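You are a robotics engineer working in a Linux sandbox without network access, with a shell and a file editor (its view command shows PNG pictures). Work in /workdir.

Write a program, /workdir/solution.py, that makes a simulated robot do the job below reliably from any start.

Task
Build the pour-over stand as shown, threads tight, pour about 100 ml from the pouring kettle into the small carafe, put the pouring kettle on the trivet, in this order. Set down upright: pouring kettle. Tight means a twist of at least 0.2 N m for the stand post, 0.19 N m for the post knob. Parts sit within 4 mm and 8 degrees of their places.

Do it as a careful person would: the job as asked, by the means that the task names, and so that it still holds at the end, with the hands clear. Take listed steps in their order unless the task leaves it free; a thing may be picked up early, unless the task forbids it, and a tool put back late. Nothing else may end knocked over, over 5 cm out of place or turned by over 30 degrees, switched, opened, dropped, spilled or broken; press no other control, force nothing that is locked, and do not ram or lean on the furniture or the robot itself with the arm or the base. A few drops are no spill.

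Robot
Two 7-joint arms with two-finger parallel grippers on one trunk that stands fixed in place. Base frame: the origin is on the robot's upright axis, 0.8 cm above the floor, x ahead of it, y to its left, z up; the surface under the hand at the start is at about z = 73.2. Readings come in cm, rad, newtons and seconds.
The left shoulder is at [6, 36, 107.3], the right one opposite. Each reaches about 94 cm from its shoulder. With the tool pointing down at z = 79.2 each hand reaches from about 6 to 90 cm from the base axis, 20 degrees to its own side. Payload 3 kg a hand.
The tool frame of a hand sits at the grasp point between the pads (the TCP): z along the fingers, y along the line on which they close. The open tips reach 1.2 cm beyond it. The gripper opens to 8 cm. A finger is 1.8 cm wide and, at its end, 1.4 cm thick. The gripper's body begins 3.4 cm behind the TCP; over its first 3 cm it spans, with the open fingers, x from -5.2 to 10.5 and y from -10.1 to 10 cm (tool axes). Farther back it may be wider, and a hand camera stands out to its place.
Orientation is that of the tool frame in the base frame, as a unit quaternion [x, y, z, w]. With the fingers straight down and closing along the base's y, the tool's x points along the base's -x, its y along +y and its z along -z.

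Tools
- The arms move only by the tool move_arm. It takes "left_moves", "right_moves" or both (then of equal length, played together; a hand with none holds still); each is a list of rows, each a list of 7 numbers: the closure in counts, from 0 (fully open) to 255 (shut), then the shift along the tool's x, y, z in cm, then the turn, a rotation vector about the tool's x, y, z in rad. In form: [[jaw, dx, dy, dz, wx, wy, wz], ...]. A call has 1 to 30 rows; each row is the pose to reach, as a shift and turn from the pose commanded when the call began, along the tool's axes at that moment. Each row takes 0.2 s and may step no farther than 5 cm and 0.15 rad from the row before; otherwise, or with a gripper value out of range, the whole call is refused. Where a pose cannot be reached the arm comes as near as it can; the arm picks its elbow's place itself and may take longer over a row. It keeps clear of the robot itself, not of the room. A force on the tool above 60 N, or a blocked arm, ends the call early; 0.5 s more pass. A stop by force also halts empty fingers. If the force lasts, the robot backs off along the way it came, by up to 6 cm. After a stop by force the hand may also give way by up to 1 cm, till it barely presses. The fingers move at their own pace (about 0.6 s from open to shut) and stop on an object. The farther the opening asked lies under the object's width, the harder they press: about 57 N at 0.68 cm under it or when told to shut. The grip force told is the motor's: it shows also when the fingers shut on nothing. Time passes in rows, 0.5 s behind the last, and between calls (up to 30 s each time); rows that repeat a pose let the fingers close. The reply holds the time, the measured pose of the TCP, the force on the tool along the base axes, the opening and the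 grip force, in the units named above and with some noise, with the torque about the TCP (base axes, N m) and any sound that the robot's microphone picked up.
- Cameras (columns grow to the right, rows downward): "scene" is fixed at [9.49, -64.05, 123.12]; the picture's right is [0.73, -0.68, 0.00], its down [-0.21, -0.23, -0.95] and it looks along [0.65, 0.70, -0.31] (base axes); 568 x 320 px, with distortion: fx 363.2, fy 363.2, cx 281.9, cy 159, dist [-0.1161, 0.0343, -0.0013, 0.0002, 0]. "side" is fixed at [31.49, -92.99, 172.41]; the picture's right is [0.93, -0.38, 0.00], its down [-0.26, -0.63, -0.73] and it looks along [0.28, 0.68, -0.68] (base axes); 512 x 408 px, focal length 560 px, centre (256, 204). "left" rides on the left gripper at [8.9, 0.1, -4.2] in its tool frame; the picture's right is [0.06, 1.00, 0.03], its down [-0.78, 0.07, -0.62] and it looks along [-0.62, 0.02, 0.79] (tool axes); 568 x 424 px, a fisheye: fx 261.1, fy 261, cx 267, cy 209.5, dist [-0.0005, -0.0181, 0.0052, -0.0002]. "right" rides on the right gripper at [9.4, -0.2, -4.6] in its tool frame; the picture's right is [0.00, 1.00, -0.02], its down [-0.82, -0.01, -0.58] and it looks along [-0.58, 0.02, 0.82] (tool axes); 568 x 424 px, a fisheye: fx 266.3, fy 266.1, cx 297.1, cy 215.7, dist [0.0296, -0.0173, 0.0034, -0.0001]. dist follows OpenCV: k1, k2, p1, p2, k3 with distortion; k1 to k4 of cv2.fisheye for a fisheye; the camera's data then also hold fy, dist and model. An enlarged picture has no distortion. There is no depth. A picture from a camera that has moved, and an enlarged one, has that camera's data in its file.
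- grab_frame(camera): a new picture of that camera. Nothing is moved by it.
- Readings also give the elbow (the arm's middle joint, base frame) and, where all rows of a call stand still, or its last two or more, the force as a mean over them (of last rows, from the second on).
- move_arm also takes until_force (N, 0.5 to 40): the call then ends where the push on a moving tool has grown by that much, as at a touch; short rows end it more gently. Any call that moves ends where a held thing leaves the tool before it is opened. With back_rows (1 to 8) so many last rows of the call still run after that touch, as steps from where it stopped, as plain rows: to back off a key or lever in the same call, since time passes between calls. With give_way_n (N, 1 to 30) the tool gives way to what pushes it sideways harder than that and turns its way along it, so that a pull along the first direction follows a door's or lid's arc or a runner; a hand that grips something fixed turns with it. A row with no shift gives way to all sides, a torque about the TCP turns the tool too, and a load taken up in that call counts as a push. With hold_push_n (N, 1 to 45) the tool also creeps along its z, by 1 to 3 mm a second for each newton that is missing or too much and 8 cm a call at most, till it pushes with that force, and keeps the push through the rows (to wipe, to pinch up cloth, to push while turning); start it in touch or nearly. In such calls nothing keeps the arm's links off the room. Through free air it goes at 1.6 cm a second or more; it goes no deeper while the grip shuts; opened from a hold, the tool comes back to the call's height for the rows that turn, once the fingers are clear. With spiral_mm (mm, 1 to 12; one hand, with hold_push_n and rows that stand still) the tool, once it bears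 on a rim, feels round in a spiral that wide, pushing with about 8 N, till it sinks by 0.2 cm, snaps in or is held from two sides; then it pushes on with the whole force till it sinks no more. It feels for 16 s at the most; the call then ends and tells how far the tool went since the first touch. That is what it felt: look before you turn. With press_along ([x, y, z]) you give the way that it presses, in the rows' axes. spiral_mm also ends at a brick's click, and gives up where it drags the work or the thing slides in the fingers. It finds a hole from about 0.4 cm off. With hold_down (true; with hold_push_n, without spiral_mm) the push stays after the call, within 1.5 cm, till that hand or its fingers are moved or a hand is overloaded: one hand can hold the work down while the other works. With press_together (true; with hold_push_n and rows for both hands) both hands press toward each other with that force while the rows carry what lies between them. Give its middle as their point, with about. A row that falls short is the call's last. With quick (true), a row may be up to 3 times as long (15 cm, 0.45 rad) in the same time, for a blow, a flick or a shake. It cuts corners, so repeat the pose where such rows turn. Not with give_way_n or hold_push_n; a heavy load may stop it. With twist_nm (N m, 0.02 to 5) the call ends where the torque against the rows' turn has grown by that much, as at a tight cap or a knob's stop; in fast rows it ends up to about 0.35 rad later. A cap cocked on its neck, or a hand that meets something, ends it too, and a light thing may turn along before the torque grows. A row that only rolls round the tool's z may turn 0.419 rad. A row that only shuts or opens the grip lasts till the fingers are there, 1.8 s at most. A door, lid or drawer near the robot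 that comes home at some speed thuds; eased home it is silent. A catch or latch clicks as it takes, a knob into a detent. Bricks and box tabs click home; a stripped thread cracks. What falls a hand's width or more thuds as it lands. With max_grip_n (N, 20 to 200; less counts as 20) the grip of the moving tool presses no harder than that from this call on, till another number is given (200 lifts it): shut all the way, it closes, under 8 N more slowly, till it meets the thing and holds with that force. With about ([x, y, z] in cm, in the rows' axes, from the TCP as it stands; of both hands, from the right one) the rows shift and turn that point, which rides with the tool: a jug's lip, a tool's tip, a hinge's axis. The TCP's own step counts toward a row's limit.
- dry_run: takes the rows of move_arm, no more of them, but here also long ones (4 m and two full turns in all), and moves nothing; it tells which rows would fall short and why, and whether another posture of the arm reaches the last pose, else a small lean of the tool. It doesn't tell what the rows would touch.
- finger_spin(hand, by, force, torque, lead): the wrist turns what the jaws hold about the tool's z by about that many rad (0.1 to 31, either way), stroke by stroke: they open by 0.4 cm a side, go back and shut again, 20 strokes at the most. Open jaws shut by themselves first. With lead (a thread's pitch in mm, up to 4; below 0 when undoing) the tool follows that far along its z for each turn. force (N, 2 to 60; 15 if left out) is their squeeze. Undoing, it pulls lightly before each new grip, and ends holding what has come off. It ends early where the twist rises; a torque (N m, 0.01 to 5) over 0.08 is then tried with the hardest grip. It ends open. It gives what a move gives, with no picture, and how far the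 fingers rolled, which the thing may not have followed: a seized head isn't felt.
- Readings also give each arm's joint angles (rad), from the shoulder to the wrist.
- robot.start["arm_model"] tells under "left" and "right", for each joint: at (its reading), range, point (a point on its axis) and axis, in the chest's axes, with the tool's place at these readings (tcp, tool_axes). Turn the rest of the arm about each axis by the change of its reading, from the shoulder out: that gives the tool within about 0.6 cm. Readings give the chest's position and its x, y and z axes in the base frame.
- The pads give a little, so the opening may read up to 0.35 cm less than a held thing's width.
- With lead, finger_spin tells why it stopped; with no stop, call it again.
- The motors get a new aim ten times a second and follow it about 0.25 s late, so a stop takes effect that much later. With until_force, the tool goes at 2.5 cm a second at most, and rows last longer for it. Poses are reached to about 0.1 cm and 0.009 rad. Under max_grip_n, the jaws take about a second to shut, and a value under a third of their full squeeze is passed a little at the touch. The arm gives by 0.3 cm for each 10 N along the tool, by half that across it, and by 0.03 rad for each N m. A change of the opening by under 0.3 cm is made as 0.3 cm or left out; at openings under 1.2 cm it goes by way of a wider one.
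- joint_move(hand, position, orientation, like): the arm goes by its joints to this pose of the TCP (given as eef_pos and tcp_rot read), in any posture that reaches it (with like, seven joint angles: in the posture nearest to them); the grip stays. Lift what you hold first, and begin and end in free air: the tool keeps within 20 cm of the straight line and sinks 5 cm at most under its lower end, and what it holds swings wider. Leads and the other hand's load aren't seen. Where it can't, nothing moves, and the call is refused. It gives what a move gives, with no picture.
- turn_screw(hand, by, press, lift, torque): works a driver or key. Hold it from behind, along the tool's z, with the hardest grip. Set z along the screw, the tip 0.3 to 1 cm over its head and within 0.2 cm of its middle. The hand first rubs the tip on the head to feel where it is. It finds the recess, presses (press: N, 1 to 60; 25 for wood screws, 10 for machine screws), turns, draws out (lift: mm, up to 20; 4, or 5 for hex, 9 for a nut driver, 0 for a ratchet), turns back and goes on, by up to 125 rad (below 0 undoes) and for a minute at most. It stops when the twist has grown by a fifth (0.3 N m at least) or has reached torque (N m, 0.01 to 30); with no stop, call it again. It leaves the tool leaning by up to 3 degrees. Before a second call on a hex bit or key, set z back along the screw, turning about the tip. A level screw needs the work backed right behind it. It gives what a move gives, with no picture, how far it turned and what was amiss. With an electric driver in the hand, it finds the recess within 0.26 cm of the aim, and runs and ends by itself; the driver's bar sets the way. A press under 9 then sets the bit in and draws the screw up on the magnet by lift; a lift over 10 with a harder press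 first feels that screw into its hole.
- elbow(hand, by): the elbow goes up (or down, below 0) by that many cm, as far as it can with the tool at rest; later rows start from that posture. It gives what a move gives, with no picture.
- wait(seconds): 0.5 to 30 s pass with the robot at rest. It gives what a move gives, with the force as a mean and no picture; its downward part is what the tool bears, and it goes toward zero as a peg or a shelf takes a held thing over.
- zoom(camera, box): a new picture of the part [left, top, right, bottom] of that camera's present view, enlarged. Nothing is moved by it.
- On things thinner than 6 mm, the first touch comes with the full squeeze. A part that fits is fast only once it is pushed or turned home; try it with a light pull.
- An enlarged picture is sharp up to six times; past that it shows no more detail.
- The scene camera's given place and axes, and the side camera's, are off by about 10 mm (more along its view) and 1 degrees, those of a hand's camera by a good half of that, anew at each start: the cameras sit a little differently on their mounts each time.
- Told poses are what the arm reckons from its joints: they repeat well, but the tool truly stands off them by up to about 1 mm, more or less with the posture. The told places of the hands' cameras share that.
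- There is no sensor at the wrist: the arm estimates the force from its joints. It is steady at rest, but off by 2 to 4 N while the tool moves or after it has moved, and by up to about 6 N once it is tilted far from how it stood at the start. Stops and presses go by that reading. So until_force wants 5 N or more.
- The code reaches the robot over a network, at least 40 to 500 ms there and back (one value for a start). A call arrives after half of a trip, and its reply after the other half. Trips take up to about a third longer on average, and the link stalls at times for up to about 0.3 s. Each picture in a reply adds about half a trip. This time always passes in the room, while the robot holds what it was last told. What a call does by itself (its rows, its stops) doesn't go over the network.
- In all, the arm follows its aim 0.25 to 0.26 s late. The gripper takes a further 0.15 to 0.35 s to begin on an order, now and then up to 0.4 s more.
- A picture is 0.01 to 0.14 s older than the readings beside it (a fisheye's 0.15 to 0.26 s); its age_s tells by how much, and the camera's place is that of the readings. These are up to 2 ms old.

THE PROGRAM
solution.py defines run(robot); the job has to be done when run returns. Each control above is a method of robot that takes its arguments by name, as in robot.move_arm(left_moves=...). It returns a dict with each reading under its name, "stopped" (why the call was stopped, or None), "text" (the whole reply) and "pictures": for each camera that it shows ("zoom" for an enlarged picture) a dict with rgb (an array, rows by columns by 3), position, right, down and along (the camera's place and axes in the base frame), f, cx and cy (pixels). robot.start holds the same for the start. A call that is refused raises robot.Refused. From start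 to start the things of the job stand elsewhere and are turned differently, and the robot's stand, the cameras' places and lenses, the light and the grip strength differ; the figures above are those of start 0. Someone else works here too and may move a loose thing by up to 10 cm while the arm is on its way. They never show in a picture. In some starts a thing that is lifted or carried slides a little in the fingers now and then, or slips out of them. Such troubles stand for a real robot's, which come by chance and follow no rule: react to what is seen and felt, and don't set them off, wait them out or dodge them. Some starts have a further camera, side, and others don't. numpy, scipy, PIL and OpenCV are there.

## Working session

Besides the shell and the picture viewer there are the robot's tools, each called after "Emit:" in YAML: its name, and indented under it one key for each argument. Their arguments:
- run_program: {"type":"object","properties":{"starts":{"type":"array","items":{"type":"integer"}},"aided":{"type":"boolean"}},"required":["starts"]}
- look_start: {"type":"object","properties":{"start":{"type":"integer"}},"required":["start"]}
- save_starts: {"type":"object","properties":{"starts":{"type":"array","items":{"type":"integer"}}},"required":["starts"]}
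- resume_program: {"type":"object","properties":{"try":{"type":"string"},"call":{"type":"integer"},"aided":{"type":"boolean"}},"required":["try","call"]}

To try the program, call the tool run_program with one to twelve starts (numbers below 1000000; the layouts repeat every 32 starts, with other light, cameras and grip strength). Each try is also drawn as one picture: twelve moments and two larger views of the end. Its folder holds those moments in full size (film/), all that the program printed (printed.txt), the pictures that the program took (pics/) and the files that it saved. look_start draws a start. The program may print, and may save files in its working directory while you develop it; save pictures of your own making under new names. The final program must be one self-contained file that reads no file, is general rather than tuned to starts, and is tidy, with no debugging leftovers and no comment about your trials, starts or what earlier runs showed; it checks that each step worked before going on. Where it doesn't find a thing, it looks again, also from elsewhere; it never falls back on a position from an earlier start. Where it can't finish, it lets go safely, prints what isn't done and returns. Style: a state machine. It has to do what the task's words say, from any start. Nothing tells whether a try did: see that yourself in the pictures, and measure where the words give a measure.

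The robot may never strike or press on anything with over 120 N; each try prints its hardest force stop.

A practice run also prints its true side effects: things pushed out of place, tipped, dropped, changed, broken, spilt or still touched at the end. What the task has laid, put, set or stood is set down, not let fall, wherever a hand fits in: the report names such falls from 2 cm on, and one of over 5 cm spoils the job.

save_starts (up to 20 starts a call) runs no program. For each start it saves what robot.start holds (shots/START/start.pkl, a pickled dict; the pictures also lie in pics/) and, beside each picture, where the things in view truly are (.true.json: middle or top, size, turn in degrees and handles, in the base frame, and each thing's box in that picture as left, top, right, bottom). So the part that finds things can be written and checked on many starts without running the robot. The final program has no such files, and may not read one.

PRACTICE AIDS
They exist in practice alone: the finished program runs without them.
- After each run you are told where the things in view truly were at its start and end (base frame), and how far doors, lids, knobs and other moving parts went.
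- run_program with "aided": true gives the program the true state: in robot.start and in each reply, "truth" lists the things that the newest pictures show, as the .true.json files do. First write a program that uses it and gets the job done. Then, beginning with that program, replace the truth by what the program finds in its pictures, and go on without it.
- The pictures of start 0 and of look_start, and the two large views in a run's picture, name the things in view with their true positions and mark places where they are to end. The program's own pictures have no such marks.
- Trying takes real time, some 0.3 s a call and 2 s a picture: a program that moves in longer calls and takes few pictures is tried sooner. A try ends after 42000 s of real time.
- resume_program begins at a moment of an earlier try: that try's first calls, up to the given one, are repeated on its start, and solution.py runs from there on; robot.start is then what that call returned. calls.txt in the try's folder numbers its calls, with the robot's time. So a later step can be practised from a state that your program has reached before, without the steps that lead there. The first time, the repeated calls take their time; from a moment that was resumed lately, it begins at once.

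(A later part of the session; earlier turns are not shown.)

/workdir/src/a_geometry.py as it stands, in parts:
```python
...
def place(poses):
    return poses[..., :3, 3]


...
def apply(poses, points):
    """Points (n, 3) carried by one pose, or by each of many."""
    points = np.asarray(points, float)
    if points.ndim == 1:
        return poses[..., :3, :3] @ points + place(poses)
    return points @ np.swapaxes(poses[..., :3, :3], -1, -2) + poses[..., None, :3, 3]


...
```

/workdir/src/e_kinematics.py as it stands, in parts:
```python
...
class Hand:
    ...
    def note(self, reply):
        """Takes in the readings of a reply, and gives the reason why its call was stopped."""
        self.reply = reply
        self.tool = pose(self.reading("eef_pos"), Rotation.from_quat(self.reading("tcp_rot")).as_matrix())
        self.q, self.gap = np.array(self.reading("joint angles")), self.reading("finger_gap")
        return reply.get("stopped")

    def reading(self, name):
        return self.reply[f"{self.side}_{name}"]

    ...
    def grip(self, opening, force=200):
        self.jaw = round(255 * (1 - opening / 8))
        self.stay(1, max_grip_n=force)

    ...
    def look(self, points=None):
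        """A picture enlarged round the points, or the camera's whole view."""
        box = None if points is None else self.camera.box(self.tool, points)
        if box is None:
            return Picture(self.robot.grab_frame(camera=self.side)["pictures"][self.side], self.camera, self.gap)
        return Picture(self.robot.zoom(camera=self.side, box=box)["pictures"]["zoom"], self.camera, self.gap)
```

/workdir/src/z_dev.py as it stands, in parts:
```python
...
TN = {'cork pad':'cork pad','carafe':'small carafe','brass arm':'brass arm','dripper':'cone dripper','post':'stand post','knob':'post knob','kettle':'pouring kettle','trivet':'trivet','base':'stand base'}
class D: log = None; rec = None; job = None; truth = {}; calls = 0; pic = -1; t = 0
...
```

```bash
cd /workdir && cat src/e_kinematics.py src/c_things.py; cat tools/sim.py
```

```text
from d_vision import *


# ---------------------------------------------------------------- the robot

STRETCHED = 0.6


def filled(low, high, radius, margin=0.0):
    """Balls (x, y, z, radius) that fill a box."""
    ticks = [np.linspace(a + radius, b - radius, int((b - a - 2 * radius) / (1.3 * radius) + 1.9)) for a, b in zip(low, high)]
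    return np.stack(np.meshgrid(*ticks, radius + margin), -1).reshape(-1, 4)


FINGER = np.concatenate([filled((-0.9, 0, -0.9), (0.9, 1.43, 1.2), 0.5), filled((-1.05, 1.0, -3.4), (1.05, 2.55, -1.0), 0.75)])
PALM = np.concatenate([filled((-3.1, -10.2, -10.8), (3.1, 10.2, -3.4), 1.9, 0.5),
                       filled((-5.2, -1.6, -8.1), (-2.0, 1.6, -4.4), 1.6, 0.6),
                       filled((3.0, -1.6, -8.6), (11.8, 1.6, -3.5), 1.6, 0.6)])
HAND_BULK = np.array([(0, 0, -26, 5.5), (0, 0, -20, 5.5), (0, 0, -14, 5.5), (0, 0, -7, 5), (0, -6, -7, 4.7), (0, 6, -7, 4.7),
                      (9, 0, -6, 2.9), (0, 0, -1, 2.5)])
FOREARM = np.array([(38, 0, 9), (30, 0, 6.5), (23, 0, 6.5), (16, 5, 6), (8, 8, 5.3), (0, 8, 5.5), (8, 0, 5), (0, 0, 6)])


def hand_balls(gap):
    """Balls that fill the fingers and then the palm, in the tool's frame."""
    finger = FINGER + [0, gap / 2, 0, 0]
    return np.concatenate([finger, finger * [1, -1, 1, 1], PALM])


class Chain:
    """One arm's joints, from the robot's arm model. Works on many postures at once."""

    def __init__(self, start, side):
        model = start["arm_model"][side]
        chest = pose(start["chest position"], np.transpose(start["chest axes"]))
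        self.home = np.array(model["at"])
        self.low, self.high = np.transpose(model["range"])
        self.points = apply(chest, model["point"])
        self.axes = unit(model["axis"]) @ chest[:3, :3].T
        self.tool = chest @ frame(model["tcp"], model["tool_axes"][2], model["tool_axes"][0])
        self.forearm = FOREARM[:, :2] * [1, -1] * np.sign((self.points[3] - self.points[4]) @ self.axes[4])
        self.cross = np.array([np.cross(np.eye(3), axis) for axis in self.axes])

    def forward(self, q):
        """The tool's pose, and a point on each joint's axis with that axis."""
        rotation, offset = np.tile(np.eye(3), (len(q), 1, 1)), np.zeros((len(q), 3))
        points, axes = np.empty((2, len(q), 7, 3))
        for j, cross in enumerate(self.cross):
            angle = (q[:, j] - self.home[j])[:, None, None]
            points[:, j], axes[:, j] = rotation @ self.points[j] + offset, rotation @ self.axes[j]
            rotation = rotation @ (np.eye(3) + np.sin(angle) * cross + (1 - np.cos(angle)) * (cross @ cross))
            offset = points[:, j] - rotation @ self.points[j]
        return pose(offset, rotation) @ self.tool, points, axes

    def bulk(self, q):
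        """Middles and radii of coarse balls round the forearm and then the hand."""
        tools, points, axes = self.forward(q)
        forearm = points[:, 4:5] + self.forearm @ axes[:, 4:6]
        return np.concatenate([forearm, apply(tools, HAND_BULK[:, :3])], 1), np.r_[FOREARM[:, 2], HAND_BULK[:, 3]]

    def step(self, q, goals, damping=1e-4, drift=None):
        """The least joint motion toward the goals (as the robot's own solver takes it), and the error before it."""
        tools, points, axes = self.forward(q)
        error = np.concatenate([(place(goals) - place(tools)) / 100, rotvec(goals @ inverse(tools))], -1)[..., None]
        across = np.concatenate([np.cross(axes, place(tools)[:, None] - points) / 100, axes], -1)
        jacobian = np.swapaxes(across, 1, 2)
        drift = np.zeros(q.shape + (1,)) if drift is None else drift[..., None]
        change = (across @ np.linalg.solve(jacobian @ across + damping * np.eye(6), error - jacobian @ drift) + drift)[..., 0]
        return change * np.minimum(1, 0.5 / (norm(change)[:, None] + 1e-9)), norm(error[:, :3, 0]) * 100 + norm(error[:, 3:, 0]) * 10

    def slack(self, q):
        """How far each posture is from a joint's end or from a stretched arm."""
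        return np.minimum(np.minimum(q - self.low, self.high - q).min(-1), q[..., 3] - STRETCHED)

    def track(self, q, goals, rounds=4):
        """The postures after short straight moves to the goals, and their slack (below 0 if they don't arrive)."""
        for _ in range(rounds):
            change, miss = self.step(q, goals)
            q = q + change
        return q, np.where(miss < 0.3, self.slack(q), -1)

    def solve(self, goals, rounds=24):
        """Several postures for each goal that keep off the joints' ends, and their slack."""
        seeds = np.array([(0, 0.2, 0, 1.8, 0, 1.2, 0.7), (0, 0.2, 0, 1.8, 0, 1.2, -2.2), (0.3, 0.4, 0, 1.9, -1.7, 1.0, 0.7),
                          (0.3, 0.4, 0, 1.9, -1.7, 1.0, -2.2), (-0.3, 0.4, 0, 1.9, 1.7, 1.0, 0.7), (-0.3, 0.4, 0, 1.9, 1.7, 1.0, -2.2)])
        q, goals = np.tile(seeds, (len(goals), 1)), np.repeat(goals, len(seeds), 0)
        away = place(goals) - self.points[0]
        q[:, 0] += self.axes[0, 2] * np.arctan2(away[:, 1], away[:, 0])
        low = np.where(np.arange(7) == 3, STRETCHED, self.low)
        for _ in range(rounds):
            drift = np.maximum(self.low + 0.7 - q, 0) - np.maximum(q - self.high + 0.7, 0)
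            drift[:, 2] -= 0.2 * q[:, 2]
            q = np.clip(q + self.step(q, goals, 2e-3, 0.5 * drift)[0], low, self.high)
        q, slack = self.track(q, goals, 3)
        return q.reshape(-1, len(seeds), 7), slack.reshape(-1, len(seeds))


class Trouble(Exception):
    """A step did not work out; lost names the things that have to be looked for anew."""

    def __init__(self, message, *lost):
        super().__init__(message)
        self.lost = lost


class Hand:
    """One arm of the robot with its gripper and camera, and what it holds."""

    def __init__(self, robot, side):
        self.robot, self.side, self.chain = robot, side, Chain(robot.start, side)
        self.outward = np.sign(self.chain.points[0, 1])
        self.held = self.hold = self.way_out = None
        self.note(robot.start)
        self.camera = Camera(robot.start["pictures"][side], self.tool)
        self.jaw = 0

    def note(self, reply):
        """Takes in the readings of a reply, and gives the reason why its call was stopped."""
        self.reply = reply
        self.tool = pose(self.reading("eef_pos"), Rotation.from_quat(self.reading("tcp_rot")).as_matrix())
        self.q, self.gap = np.array(self.reading("joint angles")), self.reading("finger_gap")
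        return reply.get("stopped")

    def reading(self, name):
        return self.reply[f"{self.side}_{name}"]

    def play(self, steps, **options):
        rows = [[self.jaw, *row] for row in np.c_[place(steps), rotvec(steps)].tolist()]
        return self.note(self.robot.move_arm(**{f"{self.side}_moves": rows}, **options))

    def stay(self, rows, **options):
        return self.play(shift(np.zeros(rows)), **options)

    def grip(self, opening, force=200):
        self.jaw = round(255 * (1 - opening / 8))
        self.stay(1, max_grip_n=force)

    def follow(self, waypoints, pace, **options):
        """Goes smoothly through the poses, at that share of the top speed. Gives the reason for a stop."""
        way = np.array([self.tool, *waypoints])
        far, angle = apart(way[:-1], way[1:])
        marks = np.r_[0, np.cumsum(np.maximum(far / 5, angle / 0.15) / pace + 1e-6)]
        calls = int(marks[-1] / 17) + 1
        rows = int(marks[-1] / calls * np.pi / 2) + 1
        eased = (1 - np.cos(np.pi * np.minimum(np.arange(1, rows + 3) / rows, 1))) / 2
        start = way[0]
        for call in range(calls):
            index = np.interp((call + eased) / calls * marks[-1], marks, np.arange(len(way)))
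            i = np.minimum(index.astype(int), len(way) - 2)
            poses = blend(way[i], way[i + 1], (index - i)[:, None])
            if stopped := self.play(inverse(start) @ poses, **options):
                return stopped
            start = poses[-1]
        return None

    def glide(self, waypoints, pace, **options):
        """Follows the poses through free air, and makes sure of arriving."""
        stopped = self.follow(waypoints, pace, **options)
        far, angle = apart(self.tool, waypoints[-1])
        if stopped or far > 1.2 or angle > 0.06:
            raise Trouble(f"the {self.side} hand did not arrive: {stopped or 'out of reach'}")

    def swing(self, q, tool):
        """Goes by the joints to the tool's pose, in this posture."""
        orientation = Rotation.from_matrix(tool[:3, :3]).as_quat()
        if stopped := self.note(self.robot.joint_move(hand=self.side, position=place(tool).tolist(),
                                                      orientation=orientation.tolist(), like=q.tolist())):
            raise Trouble(f"the {self.side} hand did not arrive: {stopped}")

    def spin(self, torque):
        """Screws the thing between the fingers on by a few turns, or till it resists."""
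        stopped = self.note(self.robot.finger_spin(hand=self.side, by=25, force=30, torque=torque, lead=THREAD_LEAD))
        self.jaw = round(255 * (1 - self.gap / 8))
        if stopped and "twist" not in stopped:
            raise Trouble(f"screwing failed: {stopped}")

    def bears_twist(self, torque):
        """Tries to turn on with the hardest grip, and tells whether the thing withstood that twist three times running."""
        opening, sense = self.gap, self.chain.axes[6] @ self.chain.tool[:3, 2]
        if sense * (self.q[6] - (self.chain.low[6] + self.chain.high[6]) / 2) > 0:
            self.glide([self.tool @ turn(z=-0.5)], 0.8)
        self.grip(0)
        firm = all("torque" in (self.follow([self.tool @ turn(z=0.08)], 0.08, twist_nm=torque) or "") for _ in range(3))
        self.grip(opening)
        dev("twist", firm=firm)  # DEV
        return firm

    def press_down(self, force, rows, **options):
        return self.stay(rows, hold_push_n=force, press_along=(-self.tool[2, :3]).tolist(), **options)

    def look(self, points=None):
        """A picture enlarged round the points, or the camera's whole view."""
        box = None if points is None else self.camera.box(self.tool, points)
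        if box is None:
            return Picture(self.robot.grab_frame(camera=self.side)["pictures"][self.side], self.camera, self.gap)
        return Picture(self.robot.zoom(camera=self.side, box=box)["pictures"]["zoom"], self.camera, self.gap)
from b_shapes import *


# ---------------------------------------------------------------- the things of the job, each with its foot at z = 0

PLAIN, BLACK, WHITE, WOOD, WARM, GREEN, GLASS = range(7)

BASE_TOP, RECESS_FLOOR, STUD_TOP, STUD_X, RECESS_X = 1.8, 1.4, 3.0, -6.25, 3.05
SPAN = RECESS_X - STUD_X
THREAD_LEAD, DRIPPER_TOP = 1.5, 7.1
PAD_FLOOR, POST_SHOULDER, POST_TOP, ARM_TOP, HUB_TOP, FLANGE, TRIVET_TOP = 1.0, 14.8, 17.9, 1.0, 2.0, 2.0, 0.8
CARAFE_INSIDE = [(1.7, 9.0), (2.4, 7.0), (3.0, 4.6), (2.95, 1.4), (2.15, 0.35), (0, 0.35)]
KETTLE_INSIDE = [(3.1, 10.0), (4.0, 0.9), (3.9, 0.3), (0, 0.3)]
HANDLE = frame([-8.8, 0, 2.25], [1.15, 0, 6.15], [1, 0, 0])
SPOUT = [(4.0, 1.6, 0.55), (4.9, 1.65, 0.55), (5.6, 2.1, 0.55), (6.2, 3.1, 0.53), (6.75, 4.8, 0.5), (7.15, 6.5, 0.48),
         (7.6, 7.9, 0.46), (8.3, 8.95, 0.44), (9.1, 9.42, 0.43), (9.8, 9.45, 0.42), (10.7, 9.15, 0.4)]
FINGER_EDGES = np.array([[(0.873, 0.943, -0.35), (0.873, 0.943, 0.85)], [(0.883, 1.432, -0.35), (0.883, 1.432, 0.8)],
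                         [(0.712, 0.3, 1.215), (0.712, 1.2, 1.215)], [(-0.813, 0.2, -0.455), (-0.813, 0.75, -0.455)],
                         [(0.975, 1.644, -0.7), (0.975, 2.487, -2.0)], [(1.038, 2.526, -2.3), (1.038, 2.526, -3.1)],
                         [(-0.942, 0.889, -0.6), (-0.942, 1.369, -1.5)], [(1.405, -1.0, -3.321), (1.405, 0.8, -3.321)]])


def finger_wire(gap):
    """The edges of the fingers and the palm that the hand's camera sees, in the tool's frame."""
    one = FINGER_EDGES + [0, gap / 2, 0]
    return Wire(np.concatenate([one, one * [1, -1, 1]]), 0.15)


def build_shapes():
    corners = [(x, y, 1.8) for x in (-7.45, 7.45) for y in (-4.2, 4.2)]
    base = plate(corners, [(None, 0), (0, 0), (0, BASE_TOP - 0.06)])
    recess = plate([(RECESS_X, 0, 3.08)], [(0, BASE_TOP), (0, RECESS_FLOOR), (None, RECESS_FLOOR)])
    ring = plate([(SPAN, 0, 2.3)], [(0, 0), (0, ARM_TOP)])
    blade = plate([(0, 0, 1.3), (SPAN, 0, 2.95)], [(0, 0), (0, ARM_TOP - 0.04)])
    return {
        "room": Wire([[(0, -70, 0), (0, 0, 0)], [(0, 0, 0), (45, 0, 0)], [(8, 4.9, 16.9), (45, 4.9, 16.9)],
                      [(8, 4.9, 16.9), (8, 30, 16.9)]], 1.0),
        "leaflet": Wire([[(0, -21, 0.2), (0, 21, 0.2)], [(0, 21, 0.2), (14, 21, 26.4)], [(0, -21, 0.2), (14, -21, 26.4)],
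                         [(14, -21, 26.4), (14, 21, 26.4)]], 1.0),
        "base": Shape((np.concatenate([base, recess]), BLACK),
                      (lathe([(0.47, BASE_TOP), (0.45, STUD_TOP), (0, STUD_TOP)], shift(STUD_X), 16), PLAIN)),
        "trivet": Shape((lathe([(0, 0), (5, 0), (5, 0.7), (0, TRIVET_TOP)], sides=64), BLACK)),
        "cork pad": Shape((lathe([(0, 0), (3, 0), (3, 1), (2.95, 1.4), (2.8, 1.4), (2.6, PAD_FLOOR), (0, PAD_FLOOR)]), WARM),
                          fine=0.1),
        "carafe": Shape((lathe([(0, 0), (2.45, 0), (3.25, 1.3), (3.35, 2.5), (3.35, 4.6), (3.1, 5.8), (2.6, 7.4), (2.02, 9),
                                (2.02, 10.3), (2.2, 11), (2.65, 12.1), (2.3, 12.2), (1.7, 10.3)] + CARAFE_INSIDE), GLASS)),
        "post": Shape((lathe([(0, 0), (1.9, 0), (1.9, 0.3), (1.2, 1.3)], sides=32), WARM),
                      (lathe([(1.1, 1.3), (1.1, POST_SHOULDER), (0.5, POST_SHOULDER)], sides=32), WOOD),
                      (lathe([(0.5, POST_SHOULDER), (0.48, POST_TOP), (0, POST_TOP)], sides=24), PLAIN), fine=0.15),
        "brass arm": Shape((np.concatenate([ring[:1], blade, ring[::-1]]), WARM),
                           (lathe([(1.3, ARM_TOP), (1.3, HUB_TOP), (0.62, HUB_TOP), (0.56, 0)], sides=32), WARM), fine=0.15),
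        "knob": Shape((lathe([(0, 0), (1.39, 0), (1.39, 1.35), (1.18, 1.72), (0.6, 1.86), (0, 1.9)], sides=32), BLACK), fine=0.1),
        "dripper": Shape((lathe([(0, 0), (2.2, 0), (2.2, FLANGE), (2.9, FLANGE), (2.9, 2.5), (2.35, 2.5), (2.45, 2.85),
                                 (4.68, 6.92), (4.5, 7.05)], sides=64), GREEN),
                         (lathe([(4.5, 7.05), (2.1, 2.9), (0.7, 0.6)], sides=64), WHITE)),
        "kettle": Shape((lathe([(0, 0), (4.1, 0), (4.22, 0.9), (3.3, 9.8)], sides=64), WHITE),
                        (lathe([(3.3, 9.8), (3.35, 10.1)] + KETTLE_INSIDE, sides=64), PLAIN),
                        (lathe([(0, 0), (1.02, 0), (1.02, 6.25), (0, 6.25)], HANDLE, 24), WOOD),
                        (tube([(-7.6, 8.4, 0.38), (-7.2, 8.85, 0.38), (-6.7, 9.05, 0.38), (-3.6, 8.7, 0.38)]), BLACK),
                        (tube(SPOUT), WHITE)),
    }


def pinches(point, tilts, depth=0.0, rise=0.0):
    """Tool poses that close along y on a point, leaning from straight down by these degrees, either way round."""
    tilts = np.radians(tilts)
    poses = shift(z=rise * abs(np.sin(tilts))) @ pose(point) @ turn(y=np.pi - tilts) @ shift(z=-depth)
    return np.concatenate([poses, poses @ turn(z=np.pi)])


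@dataclass
class Part:
    """Where a thing goes and how it is held: pinches for each width, of which the very first is the best."""
    parent: str
    seat: np.ndarray
    entry: float
    play: float
    holds: dict
    thread: float = 0.0
    grip: float = 200.0
    round: bool = True

    def __post_init__(self):
        self.grasps = np.concatenate([grasps for group in self.holds.values() for grasps in group])
        self.widths = np.repeat(list(self.holds), [sum(map(len, group)) for group in self.holds.values()])
        self.openings = np.minimum(self.widths + self.play, 8)
        self.for_seat = np.arange(len(self.grasps)) < (1 if self.thread else np.sum(self.widths == self.widths[0]))


PARTS = {
    "cork pad": Part("base", shift(RECESS_X, 0, RECESS_FLOOR), entry=0.4, play=1.7, grip=40, holds={
        5.85: [pinches(UP, [0, 15, 30, 45], 0.85, 0.5)]}),
    "carafe": Part("cork pad", shift(z=PAD_FLOOR), entry=0.5, play=3.1, grip=40, holds={
        4.3: [pinches(9.6 * UP, [0, 15], 0.2), pinches(9.6 * UP, [30, 50, 70], 0.7)]}),
    "post": Part("base", shift(STUD_X, 0, BASE_TOP), entry=0.6, play=1.5, thread=0.6, holds={
        2.1: [pinches(14.9 * UP, [0])[:1]]
        + [pinches(z * UP, [45, 60, 75, 90, 110, 130], 0.2 + z / 30) for z in (3, 6.5, 10, 13.5)]}),
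    "brass arm": Part("post", shift(z=POST_SHOULDER), entry=3.1, play=1.65, round=False, holds={
        2.55: [turn(z=a) @ pinches(1.55 * UP, [0, -15, 15, -30, 30], 0.8, 0.5) for a in (0, -0.5, 0.5)]}),
    "knob": Part("brass arm", shift(z=HUB_TOP), entry=0.3, play=1.75, thread=0.8, holds={
        2.65: [pinches(0.75 * UP, [0, 15, 30, 45], 0.75, 0.7)]}),
    "dripper": Part("brass arm", shift(SPAN, 0, -1.3), entry=2.3, play=2.0, grip=40, holds={
        0.5: [shift(0, 3.95, 5.85) @ turn(x=-0.49) @ pinches(0 * UP, [0, -20, 20, -40, 40], 0, 0.3)]}),
    "kettle": Part("trivet", shift(z=TRIVET_TOP), entry=1.0, play=2.4, round=False, holds={
        2.0: [pinches([-8.0, 0, 6.5], [50, 70]), pinches([-7.9, 0, 7.1], [30, 10, -10], 0.3)]
        + [HANDLE @ turn(z=a) @ pinches(4.9 * UP, [15, 40], 0.3) for a in (-1.0, -0.5, 0.5, 1.0)],
        6.85: [turn(z=a) @ pinches(9.0 * UP, [0, -20, 20]) for a in (0, -0.8, 0.8)]}),
}
"""sim.py [starts]: runs the state machine on kinematics alone (no vision), from surveyed scenes"""
from rl import *
SC={s:f'034:{s}' for s in (0,1,2,3,4,5,6,7,9,11,12)}; SC.update({14:'035:14',15:'035:15',10:'028',8:'036:8',13:'036:13'})
def mock(job,out):
    def swing(h,q,tool): h.t+=abs(q-h.q).max()*3+.5; h.q,h.tool=q.copy(),tool.copy()
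    def follow(h,way,pace,**o):
        if 'until_force' in o and h.held: way=[shift(z=0.7)@way[-1]]
        a=h.tool
        for b in way:
            far,ang=apart(a,b)
            for s in np.linspace(0,1,int(far/2+ang/.1)+2)[1:]:
                q,sl=h.chain.track(h.q[None],blend(a,b,s)[None])
                if sl[0]<0: out.append(f'[SLACK {job.state.name} {sl[0]:.2f}]')
                h.q=q[0]
            a=b
        h.tool=a.copy()
    def grip(h,o,f=200): h.gap=o if o else (job.width if h is job.hand else 0)
    Hand.swing,Hand.follow,Hand.grip=swing,follow,grip
    Hand.stay=lambda h,n,**o:None; Hand.look=lambda h,p=None:None
    def spin(h,t): h.follow([shift(z=-job.part.thread)@h.tool],1); return True
    Hand.spin=spin; Hand.bears_twist=lambda h,m:True
    for h in job.hands: h.t=0
    job.measure=job.measure_hold=job.check_surroundings=lambda *a:None
    job.check=job.step_done
    def pour():
        hand,helper,scene=job.hand,job.helper,job.scene; helper.grip(8)
        job.travel(helper,*job.planner.level_view(helper,yaw_of(job.goal))); out.append('view%.1f'%job.planner.last_cost)
        job.tip(MOST_TILT); r=job.planner.arm_room(hand,hand.q[None])[0]
        if r<1.5: out.append('[ARMS %.1f]'%r)
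        job.tip(0.); return job.step_done()
    job.pour=pour
def simulate(job,first='cork pad'):
    out=[]; mock(job,out); job.todo=list(STEPS)[list(STEPS).index(first):]; job.scene=job.planner.scene=job.scene.foreseen(first.replace('water','kettle')); job.troubles=0; job.stops=None; t=time.process_time()
    while job.state is not State.END:
        st=job.state
        try: job.state=getattr(job,st.name.lower())()
        except Trouble as e: out.append(f'TROUBLE {st.name}: {e}'); break
        if st is State.PLAN and job.state is State.PICK: out.append('%s:%s%s%.1f'%(job.name[:4],job.hand.side[0].upper(),'v'*(job.stops is not None),job.planner.last_cost))
        if st is State.SCREW and job.name=='knob': out.append('stop%.1f'%job.planner.last_cost)
    return ' '.join(out)+' | swing %.0f cpu %.0f'%(sum(h.t for h in job.hands),time.process_time()-t)
if __name__=='__main__':
    from multiprocessing import Pool
    first=[a for a in sys.argv[1:] if not a.isdigit()]
    def one(s): return f'{s} '+simulate(job_at(SC[s],state='PLAN'),*first)
    with Pool(2) as p:
        for l in p.imap(one,[int(v) for v in sys.argv[1:] if v.isdigit()] or range(16)): print(l,flush=True)
```

```bash
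cd /workdir && cat src/f_scene.py src/z_dev.py; cat tools/build.py tools/rl.py tools/brief.py
```

```text
from e_kinematics import *


# ---------------------------------------------------------------- where things are

LYING_POST = shift(-9, 0, 1.9) @ turn(y=np.radians(93))
COUNTER = [((8, 4.9, -80), (70, 200, 16.9)), ((5.5, 8.5, -80), (8, 200, 13)), ((36, 4.9, 0), (70, 200, 38))]
LOOSE = ["kettle", "trivet", "dripper", "brass arm", "post", "cork pad", "carafe", "knob"]


def wedge_distance(points, right_end, left_end):
    """Distance from a leaflet that leans back from its front edge at x = 0."""
    x, y, z = np.moveaxis(points, -1, 0)
    return np.max([0.47 * z - 0.88 * x, z - 26.5, right_end - y, y - left_end], 0)


class Scene:
    """The poses of the room and of the things that rest in it."""

    def __init__(self):
        self.shapes, self.poses, self.built = build_shapes(), {}, ["base"]
        self.clutter = np.zeros((0, 3))

    @property
    def table(self):
        return self.poses["room"][2, 3]

    def solids(self, *but):
        return [(self.shapes[name], at) for name, at in self.poses.items()
                if name not in but and isinstance(self.shapes[name], Shape)]

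    def move(self, name, at):
        """Sets a thing's pose; all that is built goes along with a part of the stand."""
        for other in self.built if name in self.built else ():
            if other != name:
                self.poses[other] = at @ inverse(self.poses[name]) @ self.poses[other]
        self.poses[name] = at

    def seat(self, name):
        return self.poses[PARTS[name].parent] @ PARTS[name].seat

    def add_to_stand(self, name):
        if name != "kettle":
            self.poses[name], self.built = self.seat(name), list(dict.fromkeys([*self.built, name]))

    def clearance(self, middles, radii, but=()):
        """For each set of balls (sets, balls, 3), the least distance from the furniture and the things, up to 5 cm."""
        room = apply(inverse(self.poses["room"]), middles)
        beside_leaflet = apply(inverse(self.poses["room"]) @ self.poses["leaflet"], [0, -21, 0])[1]
        least = np.min([*(box_distance(room, *box) for box in COUNTER), 68 - room[..., 0],
                        wedge_distance(room - [40, 0, 0], -200, beside_leaflet),
                        wedge_distance(apply(inverse(self.poses["leaflet"]), middles), -21, 21)], 0)
        least = np.minimum((least - radii).min(1) - 0.5, 5)
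        low, high = middles.min(1), middles.max(1)
        for shape, at in self.solids(*but):
            near = box_distance(apply(at, shape.middle), low, high) < shape.radius + np.max(radii) + least
            gaps = shape.distance(apply(inverse(at), middles[near])) - radii
            least[near] = np.minimum(least[near], gaps.min(1))
        return least

    def free_places(self, name):
        """Poses on the bare table in which a thing can be put down for a while: (places, turns, 4, 4)."""
        spots = apply(self.poses["room"], np.mgrid[4:32:1.5, -70:-6:1.5, 0:1].reshape(3, -1).T)
        room = np.minimum(apply(inverse(self.poses["room"]), spots)[:, 0] + 3, 11)
        room = np.minimum(room, -2 - apply(inverse(self.poses["room"]), spots)[:, 1])
        for points in [apply(at, other.hull) for other, at in self.solids(name)] + [self.clutter]:
            room = np.minimum(room, norm(spots[:, None, :2] - points[:, :2]).min(1, initial=11))
        merit, chosen = np.where(room > 3.5, room - 0.1 * norm(spots[:, :2] - [56, 0]), -np.inf), []
        while len(chosen) < 6 and np.isfinite(merit.max()):
            chosen.append(spots[merit.argmax()])
            merit[norm(spots - chosen[-1]) < 10] = -np.inf
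        spots, is_round = pose(np.reshape(chosen, (-1, 1, 3))), PARTS[name].round
        rests = all_round(1 if is_round else 12) @ shift(-self.shapes[name].middle[0])
        if abs(self.poses.get(name, np.eye(4))[2, 2]) < 0.5:
            rests = np.concatenate([rests, all_round(8) @ LYING_POST])
        poses = (spots @ rests).reshape(-1, 4, 4)
        return poses[[self.stands_free(name, at) for at in poses], None] @ all_round(12 if is_round else 1)

    def stands_free(self, name, at):
        """Whether the thing would be clear of all others, with its foot on the bare table."""
        hull = apply(at, self.shapes[name].hull)
        foot = hull[hull[:, 2] < self.table + 0.8]
        return (norm(foot[:, None, :2] - self.clutter[:, :2]).min(initial=9) > 1 and self.clearance(hull[None], 0, [name])[0] > 1.5
                and np.all(apply(inverse(self.poses["room"]), foot)[:, :2] * [1, -1] > 1))

    def foreseen(self, name):
        """The scene as it will be when it is this thing's turn."""
        later = self.without()
        for other in list(PARTS)[:list(PARTS).index(name)]:
            later.poses[other] = later.seat(other)
        later.built = ["base", *list(PARTS)[:list(PARTS).index(name)]]
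        return later

    def without(self, *names):
        scene = copy(self)
        scene.poses = {name: at for name, at in self.poses.items() if name not in names}
        return scene

    def note_clutter(self, pictures):
        """Marks where the table is covered by something that is no thing of the job."""
        spots = apply(self.poses["room"], np.mgrid[1.5:38, -80:-1.5, 0:1].reshape(3, -1).T)
        votes = np.zeros(len(spots))
        for picture in pictures:
            seen = in_sight(picture, spots, self.solids()) & (self.clearance(spots[:, None], 0) > 1.5)
            if seen.any():
                votes[seen] += 0.4 - picture.tones(spots[seen])[:, WARM]
        self.clutter = spots[votes > 0.5]

    def overlaps(self, name, at, but):
        points = apply(at, self.shapes[name].hull)
        return np.mean(self.clearance(points[:, None], 0, [*but, *self.built * (name in self.built)]) < 0.25) > 0.05

    def is_seated(self, name):
        """Whether a thing is in its place, or on its thread over it."""
        off, middle = inverse(self.seat(name)) @ self.poses[name], self.shapes[name].middle * UP
        aside, leeway = apply(off, middle) - middle, {"kettle": 0.8, "dripper": 0.7}.get(name, 0.4)
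        return bool(norm(aside[:2]) < leeway and abs(aside[2]) < PARTS[name].thread + 0.5 and off[2, 2] > np.cos(0.12)
                    and (name != "brass arm" or abs(yaw_of(off)) < 0.06))

    def likeness(self, name, at, pictures, covers):
        """How well the pictures bear the pose out, with 1 for just well enough; None if it is out of sight."""
        shares = support(self.shapes[name], at, pictures, covers)
        if shares is None:
            return None
        return shares[0] / 0.45 if name == "carafe" else shares[0] * ramp(shares[1], -0.5, 0.3) / 0.66

    def refit(self, name, at, pictures, covers, reaches=(0.8, 0.4, 0.2, 0.12)):
        """A resting thing's pose, made to fit the pictures."""
        lying = abs(at[2, 2]) < 0.9
        turns = lying or name in ("base", "kettle") or (name == "brass arm" and name not in self.built)
        axes = frame(apply(at, self.shapes[name].middle), UP, at[:3, 2 if lying else 0])
        on_thread = name in ("post", "knob") and name not in self.built and at[2, 3] > self.table + 1
        freedom = (2, 2, 0.3 * (lying or on_thread), 0, 0.05 * lying, 0.2 * turns)
        return fit(self.shapes[name], at, pictures, freedom, covers, axes, reaches)

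    def search(self, names, pictures, middle, span, least=1.15):
        """Looks for the things within the span of a point and at their seats. Gives those that it doesn't find."""
        sweep, missing = Sweep(pictures, middle - span, middle + span, self.table), list(names)
        for name in names:
            covers = self.solids(*(other for other in missing if other != "base" or name == "base"))
            turns = np.arange(60) * np.pi / 30
            rests = [(np.eye(4), turns if name in ("base", "kettle", "brass arm") else np.zeros(1))]
            rests += [(LYING_POST, turns)] * (name == "post")
            found = [self.refit(name, at, pictures, covers) for rest in rests for at in sweep.find(self.shapes[name], *rest, 6)]
            found = [at for at in found if not self.overlaps(name, at, missing)]
            if name in PARTS and PARTS[name].parent in self.built:
                found += [fit(self.shapes[name], at, pictures, (0.5, 0.5, 0.5, 0.05, 0.05, 0.2 * (name == "brass arm")), covers)
                          for at in shift(z=[0, PARTS[name].thread + PARTS[name].entry]) @ self.seat(name)]
            merit = [self.likeness(name, at, pictures, covers) or 0 for at in found]
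            dev("search", name=name, merit=sorted(merit)[:-4:-1])  # DEV
            if max(merit, default=0) >= least:
                self.move(name, found[np.argmax(merit)])
                missing.remove(name)
                hull = apply(self.poses[name], self.shapes[name].hull)
                self.clutter = self.clutter[norm(self.clutter[:, None, :2] - hull[:, :2]).min(1) > 1.5]
        return missing

    def find_room(self, pictures, middle):
        """Finds the base near a point at about the table's height, then the table's corner and the leaflet behind the base."""
        spots = middle + np.mgrid[-12:16, -25:15, 0:1].reshape(3, -1).T
        for picture in pictures:
            colours = read(picture.colours(1), picture.project(spots[picture.shows(spots)]))
            picture.camera.table_colour = np.median(colours[colours[:, 2] > np.median(colours[:, 2])], 0)

        def best_fit(name, poses, least):
            poses = [fit(self.shapes[name], at, pictures, (3, 3, name == "base", 0, 0, 0.15), reaches=(1.8, 0.9, 0.5, 0.3))
                     for at in poses]
            merit = [self.likeness(name, at, pictures, ()) or 0 for at in poses]
            dev("room", name=name, merit=merit)  # DEV
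            if max(merit) < least:
                raise Trouble(f"the {name} was not found")
            return poses[np.argmax(merit)]

        def swept(name, near, span, yaws):
            return Sweep(pictures, near - span, near + span, near[2], 0.8, 1.1).find(self.shapes[name], np.eye(4), yaws, 4)

        base = best_fit("base", swept("base", middle, 48, np.arange(48) * np.pi / 24), 0.9)
        room = best_fit("room", swept("room", place(base), 70, np.arange(-0.5, 0.5, 0.035)), 0.9)
        behind, aside, yaw = np.mgrid[14:30, -20:21, -0.45:0.46:0.05].reshape(3, -1)
        tries = pose(place(base), room[:3, :3]) @ shift(behind, aside) @ turn(z=yaw)
        points, tangents, _ = (v[::3] for v in self.shapes["leaflet"].edges)
        points, tangents = apply(tries, points), apply(pose(rotation=tries[:, :3, :3]), tangents)
        score = sum((picture.edginess(points, tangents, 1.1) * picture.shows(points)).sum(1) for picture in pictures)
        self.poses = {"base": base, "room": room, "leaflet": best_fit("leaflet", tries[np.argsort(-score)[:4]], 0.7)}

    def refit_room(self, pictures):
        for name in ("room", "leaflet"):
            self.poses[name][2, 3] = self.poses["base"][2, 3]
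            self.poses[name] = fit(self.shapes[name], self.poses[name], pictures, (1, 1, 0, 0, 0, 0.03), reaches=(1, 0.5))
# dev only: recorder, log and resume
import pickle, time, sys, os, traceback
np.set_printoptions(suppress=True, precision=2, linewidth=200)
TN = {'cork pad':'cork pad','carafe':'small carafe','brass arm':'brass arm','dripper':'cone dripper','post':'stand post','knob':'post knob','kettle':'pouring kettle','trivet':'trivet','base':'stand base'}
class D: log = None; rec = None; job = None; truth = {}; calls = 0; pic = -1; t = 0
def truth_error(name, at):
    t = D.truth.get(TN.get(name))
    return None if t is None else apply(at, D.job.scene.shapes[name].middle) - t['centre']
def dev(tag, **k):
    if D.log is None: return
    pickle.dump(('dev', tag, dict(k), D.pic), D.rec)
    if 'at' in k: k['err'] = truth_error(k['name'], k.pop('at'))
    print('   ', tag, 'p%d' % D.pic, *[f'{n}={np.round(v, 2) if isinstance(v, (float, np.ndarray, list)) else v}'.replace('name=', '') for n, v in k.items() if v is not None], file=D.log, flush=True)
class Recorder:
    def __init__(s, robot): s.robot, s.start, s.Refused = robot, robot.start, robot.Refused
    def __getattr__(s, name):
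        def call(**k):
            try: r = getattr(s.robot, name)(**k)
            except s.Refused as e: print('    REFUSED', name, e, file=D.log, flush=True); raise
            D.calls += 1; t0 = D.t; D.t = r.get('time_s', D.t); q = {a: b for a, b in r.items() if a != 'pictures'}
            for c, p in (r.get('pictures') or {}).items():
                D.pic += 1; D.truth = {t['name']: t for t in r.get('truth') or [] if 'centre' in t}
                h = D.job.hands[k['camera'] == 'right']; j = D.job
                pickle.dump(('pic', dict(p, rgb=cv2.imencode('.png', p['rgb'])[1]), dict(side=h.side, gap=h.gap, told=h.camera.told, mount=h.camera.mount, colour=h.camera.table_colour, state=j.state.name, step=j.todo[:1], poses=dict(j.scene.poses), built=list(j.scene.built), held=j.hand.held, hold=j.hand.hold, tool=j.hand.tool, truth=D.truth), D.pic), D.rec)
            pickle.dump(('call', name, k, q), D.rec); D.rec.flush()
            odd = {a: b for a, b in q.items() if 'out of reach' in a or 'stops so far' in a or 'sound' in a or 'heard' in a or a == 'fingers rolled'}
            if name == 'joint_move':
                e = abs(np.array(r[k['hand'] + '_joint angles']) - k['like']).max()
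                if e > 0.25: odd['posture off'] = round(e, 2)
            if odd or (r.get('stopped') and 'as much as was asked' not in r['stopped'] and 'torque grew' not in r['stopped']): print('    !', name, k.get('by', ''), (r.get('stopped') or '')[:130], odd, file=D.log, flush=True)
            return r
        return call
def snapshot(job):
    return dict(job={k: v for k, v in vars(job).items() if k not in ('robot', 'scene', 'hands', 'planner', 'finger_pictures', 'hand', 'shunned', 'state', 'advance')}, state=job.state.name, hand=job.hands.index(job.hand),
                scene={k: v for k, v in vars(job.scene).items() if k != 'shapes'}, hands=[({k: v for k, v in vars(h).items() if k not in ('robot', 'chain', 'camera', 'reply')}, h.camera.mount, h.camera.table_colour) for h in job.hands])
def restore(job, s):
    vars(job).update(s['job']); vars(job.scene).update(s['scene']); job.state = State[s['state']]; job.hand = job.hands[s['hand']]
    for h, (v, m, c) in zip(job.hands, s['hands']): vars(h).update(v); h.camera.mount, h.camera.table_colour = m, c
def records(run):
    with open(f'/workdir/runs/{run}/rec.pkl', 'rb') as f:
        while True:
            try: yield pickle.load(f)
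            except Exception: return
def run(robot):
    D.log, D.rec = open('log.txt', 'w'), open('rec.pkl', 'wb'); rb = Recorder(robot); snap = None; D.t = robot.start['time_s']
    if D.t > 0:
        for r in [r for run in OPT['resume'].split(',') for r in records(run) if r[0] in ('start', 'snap')]:
            if r[0] == 'start': rb.start = r[1]
            if r[0] == 'snap' and r[1] <= D.t + 0.05 and (snap is None or r[1] > snap[1]): snap = r
    pickle.dump(('start', rb.start), D.rec)
    job = D.job = Job(rb)
    if snap: restore(job, snap[2]); D.calls = snap[3]; [h.note(robot.start) for h in job.hands]
    advance = job.advance
    def traced():
        pickle.dump(('snap', D.t, snapshot(job), D.calls), D.rec)
        D.bad = getattr(D, 'bad', 0) + (job.state is State.RECOVER)
        if D.bad > int(OPT.get('bad', 5)) or D.t > 1900 or OPT.get('until', '').replace('-', ' ') in (job.state.name, *job.todo[:1]): job.todo = []; return State.END
        print(job.state.name, job.todo[:1], job.hand.side, 'via' * (job.stops is not None), 'call', D.calls, 't', D.t, 'cpu %.0f' % time.process_time(), 'cost %.1f' % getattr(job.planner, 'last_cost', 0), file=D.log, flush=True)
        n = job.troubles; s = advance()
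        return s
    job.advance = traced
    class Tee:
        def write(s, t): out.write(t); D.log.write(t)
        def flush(s): out.flush(); D.log.flush()
    out, sys.stdout = sys.stdout, Tee()
    if 'exp' in OPT: exec(open('/workdir/tmp/' + OPT['exp']).read(), globals()); job.run = lambda: exp(job)
    try: job.run(); print('poured %.0f' % job.poured, 'cpu %.0f' % time.process_time())
    except Exception: print(traceback.format_exc()[-900:])
    finally: sys.stdout = out; D.log.close(); D.rec.close()
"""build.py [dev] [key=value ...] [out=FILE]"""
import sys,re,glob
dev='dev' in sys.argv; opt=dict(a.split('=') for a in sys.argv[1:] if '=' in a)
parts=[re.sub(r'^from [a-h]_\w+ import \*\n','',open(f).read(),flags=re.M).strip('\n') for f in sorted(glob.glob('/workdir/src/[a-h]_*.py'))]
s='\n\n\n'.join(parts)+'\n'
if dev: s='import os; os.environ["OPENBLAS_NUM_THREADS"]="1"\n'+s+f'\nOPT={opt}\n'+open('/workdir/src/z_dev.py').read()
else: s=re.sub(r'^.*# DEV\n','',s,flags=re.M)
open(opt.get('out','/workdir/solution.py'),'w').write(s)
if dev: open('/workdir/tools/sol.py','w').write(s)
compile(s,'solution.py','exec'); print(len(s.splitlines()),'lines')
"""helpers on recorded runs"""
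import sys,glob; sys.path.insert(0,'/workdir/tools')
from sol import *
from mont import mont
def rundir(a): return os.path.basename(sorted(glob.glob('/workdir/runs/'+(a.replace(':','_start') if ':' in a else a+'*')))[0])
class Fake:
    Refused=KeyError
    def __init__(s,st): s.start=st
SH={}
def job_at(run,call=None,state=None,step=None):
    """the Job as it was at the (last) snapshot with this call no., or the first with that state/step"""
    snap=None
    for r in records(rundir(run)):
        if r[0]=='start': st=r[1]
        if r[0]=='snap' and (call is None or r[3]==call) and state in (None,r[2]['state']) and step in (None,*r[2]['job']['todo'][:1]):
            snap=r
            if state or step: break
    job=D.job=Job(Fake(st)); job.scene.shapes=SH.setdefault('s',job.scene.shapes); restore(job,snap[2]); return job
def pics(run,idx=None):
    for r in records(rundir(run)):
        if r[0]=='pic' and (idx is None or r[3] in idx):
            shot=dict(r[1],rgb=cv2.imdecode(r[1]['rgb'],1)); m=r[2]
            c=Camera.__new__(Camera); c.shot,c.told,c.mount,c.table_colour=shot,m['told'],m['mount'],m['colour']
            p=Picture(shot,c,m['gap']); p.meta,p.idx=m,r[3]; yield p
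def draw(p,pts,im,col=(255,0,255)):
    for u in p.project(pts):
        if np.all(abs(u)<2000): cv2.circle(im,tuple(int(round(v*8)) for v in u),4,col,-1,cv2.LINE_AA,3)
def overlay(p,items=None,plain=False):
    im=p.shot['rgb'][...,::-1].copy(); m=p.meta; S=SH.setdefault('s',None) or SH.update(s=build_shapes()) or SH['s']
    if items is None: items=list(m['poses'].items())+([(m['held'],m['tool']@m['hold'])] if m['held'] else [])
    for n,at in items*(not plain):
        X=apply(at,S[n].contour(apply(inverse(at),p.eye))[0]); draw(p,X[p.shows(X)],im)
    cv2.putText(im,'p%d %s'%(p.idx,m['state']),(5,22),0,.7,(0,255,255),2); return im
if __name__=='__main__':
    # rl.py RUN i,j,k cols scale [plain]
    idx=[int(v) for v in sys.argv[2].split(',')]
    mont([overlay(p,plain='plain' in sys.argv) for p in pics(sys.argv[1],idx)],'/workdir/tmp/a.png',int(sys.argv[3]),float(sys.argv[4]))
"""brief.py RUN [full]: one line of key figures per start, and every trouble"""
import sys,glob,re
for d in sorted(glob.glob(f'/workdir/runs/{sys.argv[1]}_*'),key=lambda d:int(d.split('start')[1])):
    L=open(d+'/log.txt').read().splitlines(); st=''; out=[]; low=[]
    for l in L:
        if re.match(r'[A-Z_]+ \[',l): st=re.sub(r"[\[\]']| cpu.*",'',l); continue
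        if l.startswith(('Trouble','    REFUSED')) or 'Error' in l: out.append(f'   {st}: {l.strip()[:170]}')
        elif l.startswith('    !') and not re.search('finger_spin|it sank|twist|torque against',l): out.append(f'   {st}: {l.strip()[:170]}')
        elif l.startswith('    armyaw'): low.append('yaw'+l.split()[-1].strip(']') if l.split()[-1]!=']' else 'yaw'+l.split()[-2])
        elif l.startswith('    screw'): low.append(l.split()[-1])
        elif l.startswith('poured'): low.append(l)
        elif l.startswith('    hold'):
            v=[[float(x) for x in re.search(k+r'=\[(.*?)\]',l).group(1).split()] for k in ('by','rot')]
            if max(map(abs,v[0]))>.5 or max(map(abs,v[1]))>5: out.append(f'   {st}: {l.strip()[:150]}')
    print(d.split('start')[1],st,*low); print(*out[:int(sys.argv[2]) if len(sys.argv)>2 else 8],sep='\n',end='\n'*bool(out))
```

```bash
cd /workdir
grep -n -A6 "^SCREW" runs/037_start0/log.txt | head -40; grep "^SCREW" runs/037_*/log.txt | head -20; ls tmp/*.py; cat tmp/$(ls -t tmp/ | grep '\.py' | grep -i exp | head -1)
```

```text
144:SCREW ['post'] right  call 186 t 267.4 cpu 39 cost 0.8
145-    ! finger_spin 25  {'fingers rolled': 20.246}
146-    ! finger_spin 25 the twist at the wrist rose to the torque asked for {'fingers rolled': 4.817}
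147-    ! move_arm  stopped in row 11 (right hand): the torque grew by the amount asked; the commanded pose is now the measured one {}
148-    ! move_arm  stopped in row 5 (right hand): the torque grew by the amount asked; the commanded pose is now the measured one {}
149-    ! move_arm  stopped in row 5 (right hand): the torque grew by the amount asked; the commanded pose is now the measured one {}
150-    ! move_arm  stopped in row 5 (right hand): the torque grew by the amount asked; the commanded pose is now the measured one {}
--
162:SCREW ['post'] right  call 217 t 446.6 cpu 43 cost 1.6
163-    ! finger_spin 25 the twist at the wrist rose to the torque asked for {'fingers rolled': 0.035}
164-    ! move_arm  stopped in row 5 (right hand): the torque grew by the amount asked; the commanded pose is now the measured one {}
165-    ! move_arm  stopped in row 5 (right hand): the torque grew by the amount asked; the commanded pose is now the measured one {}
166-    ! move_arm  stopped in row 5 (right hand): the torque grew by the amount asked; the commanded pose is now the measured one {}
167-    ! move_arm  stopped in row 5 (right hand): the torque grew by the amount asked; the commanded pose is now the measured one {}
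168-    ! move_arm  stopped in row 5 (right hand): the torque grew by the amount asked; the commanded pose is now the measured one {}
runs/037_start0/log.txt:SCREW ['post'] right  call 186 t 267.4 cpu 39 cost 0.8
runs/037_start0/log.txt:SCREW ['post'] right  call 217 t 446.6 cpu 43 cost 1.6
runs/037_start13/log.txt:SCREW ['post'] left  call 124 t 201.2 cpu 30 cost 0.8
runs/037_start13/log.txt:SCREW ['post'] left  call 293 t 679.9 cpu 35 cost 1.6
runs/037_start13/log.txt:SCREW ['knob'] left  call 449 t 945.5 cpu 46 cost 1.1
runs/037_start4/log.txt:SCREW ['post'] left  call 155 t 289.6 cpu 39 cost 1.2
runs/037_start4/log.txt:SCREW ['post'] left  call 332 t 885.1 cpu 44 cost 2.5
runs/037_start4/log.txt:SCREW ['post'] left  call 516 t 1382.7 cpu 50 cost 2.3
runs/037_start4/log.txt:SCREW ['post'] left  call 718 t 1911.9 cpu 57 cost 2.2
runs/037_start4/log.txt:SCREW ['post'] left  call 903 t 2411.9 cpu 62 cost 2.2
runs/037_start4/log.txt:SCREW ['post'] left  call 1087 t 2911.8 cpu 67 cost 2.0
runs/037_start4/log.txt:SCREW ['post'] left  call 1274 t 3407.1 cpu 72 cost 2.0
runs/037_start7/log.txt:SCREW ['post'] left  call 218 t 389.4 cpu 61 cost 0.8
runs/037_start7/log.txt:SCREW ['post'] left  call 381 t 824.9 cpu 68 cost 1.6
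runs/037_start7/log.txt:SCREW ['post'] left  call 559 t 1248.9 cpu 74 cost 1.6
runs/037_start7/log.txt:SCREW ['post'] left  call 744 t 1704.9 cpu 80 cost 1.6
runs/037_start7/log.txt:SCREW ['post'] left  call 926 t 2163.1 cpu 86 cost 1.6
runs/037_start7/log.txt:SCREW ['post'] left  call 1107 t 2640.3 cpu 92 cost 1.6
runs/037_start7/log.txt:SCREW ['post'] left  call 1289 t 3105.0 cpu 98 cost 1.7
runs/037_start7/log.txt:SCREW ['post'] left  call 1473 t 3574.8 cpu 104 cost 1.7
tmp/e1.py
tmp/t.py
tmp/t1.py
tmp/t2.py
tmp/t3.pycat: tmp/: Is a directory
```

```bash
cd /workdir && cat > tmp/e2.py <<'E'
def exp(job):
    hand=job.hand; name=job.name; hand.held=None
    def truth(tag):
        hand.look(apply(job.scene.poses['base'],[(-9,-6,0),(9,6,0),(-9,6,0),(9,-6,0),(-6,0,18)]))
        T=D.truth
        print(tag,'t',D.t,'tool',place(hand.tool),'F',hand.reading('force'),'M',hand.reading('torque'),'gap',hand.gap,*[(n[:9],T[n]['centre'],T[n].get('yaw',T[n].get('turn'))) for n in ('stand base',TN[name]) if n in T],file=D.log,flush=True)
    truth('start'); print(list(D.truth.values())[:1],file=D.log)
    ch=hand.chain; sense=np.sign(ch.axes[6]@ch.tool[:3,2]); mid=(ch.low[6]+ch.high[6])/2
    total=0; stops=0
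    for k in range(13):
        back=sense*(mid-hand.q[6])-1.7
        if stops==0 or back<-2.6:
            hand.grip(job.width+1.0)
            n=int(abs(back)/0.4)+1
            rows=[[hand.jaw,0,0,0,0,0,float(a)] for a in np.linspace(0,back,n+1)[1:]]
            hand.note(job.robot.move_arm(**{hand.side+'_moves':rows}))
            hand.grip(0)
        q=hand.q[6]
        ang=np.arange(1,18)*0.2 if stops==0 else np.arange(1,13)*0.05
        s=hand.note(job.robot.move_arm(**{hand.side+'_moves':[[255,0,0,0,0,0,float(a)] for a in np.r_[0,0,0,ang]]},hold_push_n=12,twist_nm=0.36))
        d=sense*(hand.q[6]-q); total+=d
        stops=stops+1 if s and 'torque' in s else 0
        print('stroke',k,'turned %.2f total %.2f'%(d,total),(s or '')[:60],file=D.log); truth('  ')
        if k==0: print(hand.reply['text'],file=D.log)
        if stops>=4: break
    hand.grip(job.width+1.0); truth('end')
E
python tools/build.py dev resume=037_start0 exp=e2.py
```

```text
1931 lines
```

Emit:
resume_program:
  try: "037_start0"
  call: 186
  aided: true

```text
start 0: the program ran to its end; ended at 410 s after 68 calls; force stops 0; side effects: the hand isn't clear of po post; picture: runs/038_start0/film.png
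truly, at the start (base frame, cm): cork pad middle [62.5, 13.9, 73.9], turned -75.0 degrees; small carafe middle [70.0, 16.1, 79.3], turned -132.0 degrees; brass arm middle [59.6, -2.7, 74.2], turned 116.0 degrees; cone dripper middle [81.8, 12.9, 76.7], turned -177.0 degrees; stand post middle [62.6, 27.8, 74.6], turned -170.0 degrees; post knob middle [58.8, 20.1, 74.1], turned -63.0 degrees; pouring kettle middle [76.2, -31.9, 78.3], turned -170.0 degrees; trivet top [71.3, -19.2, 73.9], turned 174.0 degrees
truly, at the end (base frame, cm): cork pad middle [77.2, -4.7, 75.3], turned -28.0 degrees; small carafe middle [77.2, -4.7, 81.8], turned -147.0 degrees; brass arm middle [59.6, -2.7, 74.2], turned 116.0 degrees; cone dripper middle [81.8, 12.9, 76.7], turned -177.0 degrees; stand post middle [70.4, 1.7, 84.3], turned -176.0 degrees; post knob middle [58.8, 20.1, 74.1], turned -63.0 degrees; pouring kettle middle [76.2, -31.9, 78.3], turned -170.0 degrees; trivet top [71.3, -19.2, 73.9], turned 174.0 degrees; stand base middle [74.7, -2.5, 74.7], turned -43.0 degrees; trivet middle [71.3, -19.2, 73.6], turned -96.0 degrees; pour-over stand leaflet middle [104.6, -12.8, 86.4], turned -93.0 degrees
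truly, parts that move: sample box inner wall turns from 90 (shut) to 0 (open) degrees: -0 at the start, -0 to -0 on the way, -0 at the end; sample box wall top turns from 90 (shut) to 0 (open) degrees: -0 at the start, -0 to -0 on the way, -0 at the end; sample box front wall turns from 90 (shut) to 0 (open) degrees: -0 at the start, -0 to -0 on the way, -0 at the end; sample box left front ear turns from 90 (shut) to 0 (open) degrees: -0 at the start, -0 to -0 on the way, -0 at the end; sample box right front ear turns from 90 (shut) to 0 (open) degrees: -0 at the start, -0 to -0 on the way, -0 at the end; sample box left side turns from 90 (shut) to 0 (open) degrees: -0 at the start, -0 to -0 on the way, -0 at the end; sample box right side turns from 90 (shut) to 0 (open) degrees: -0 at the start, -0 to -0 on the way, -0 at the end
poured 0 cpu 1
```

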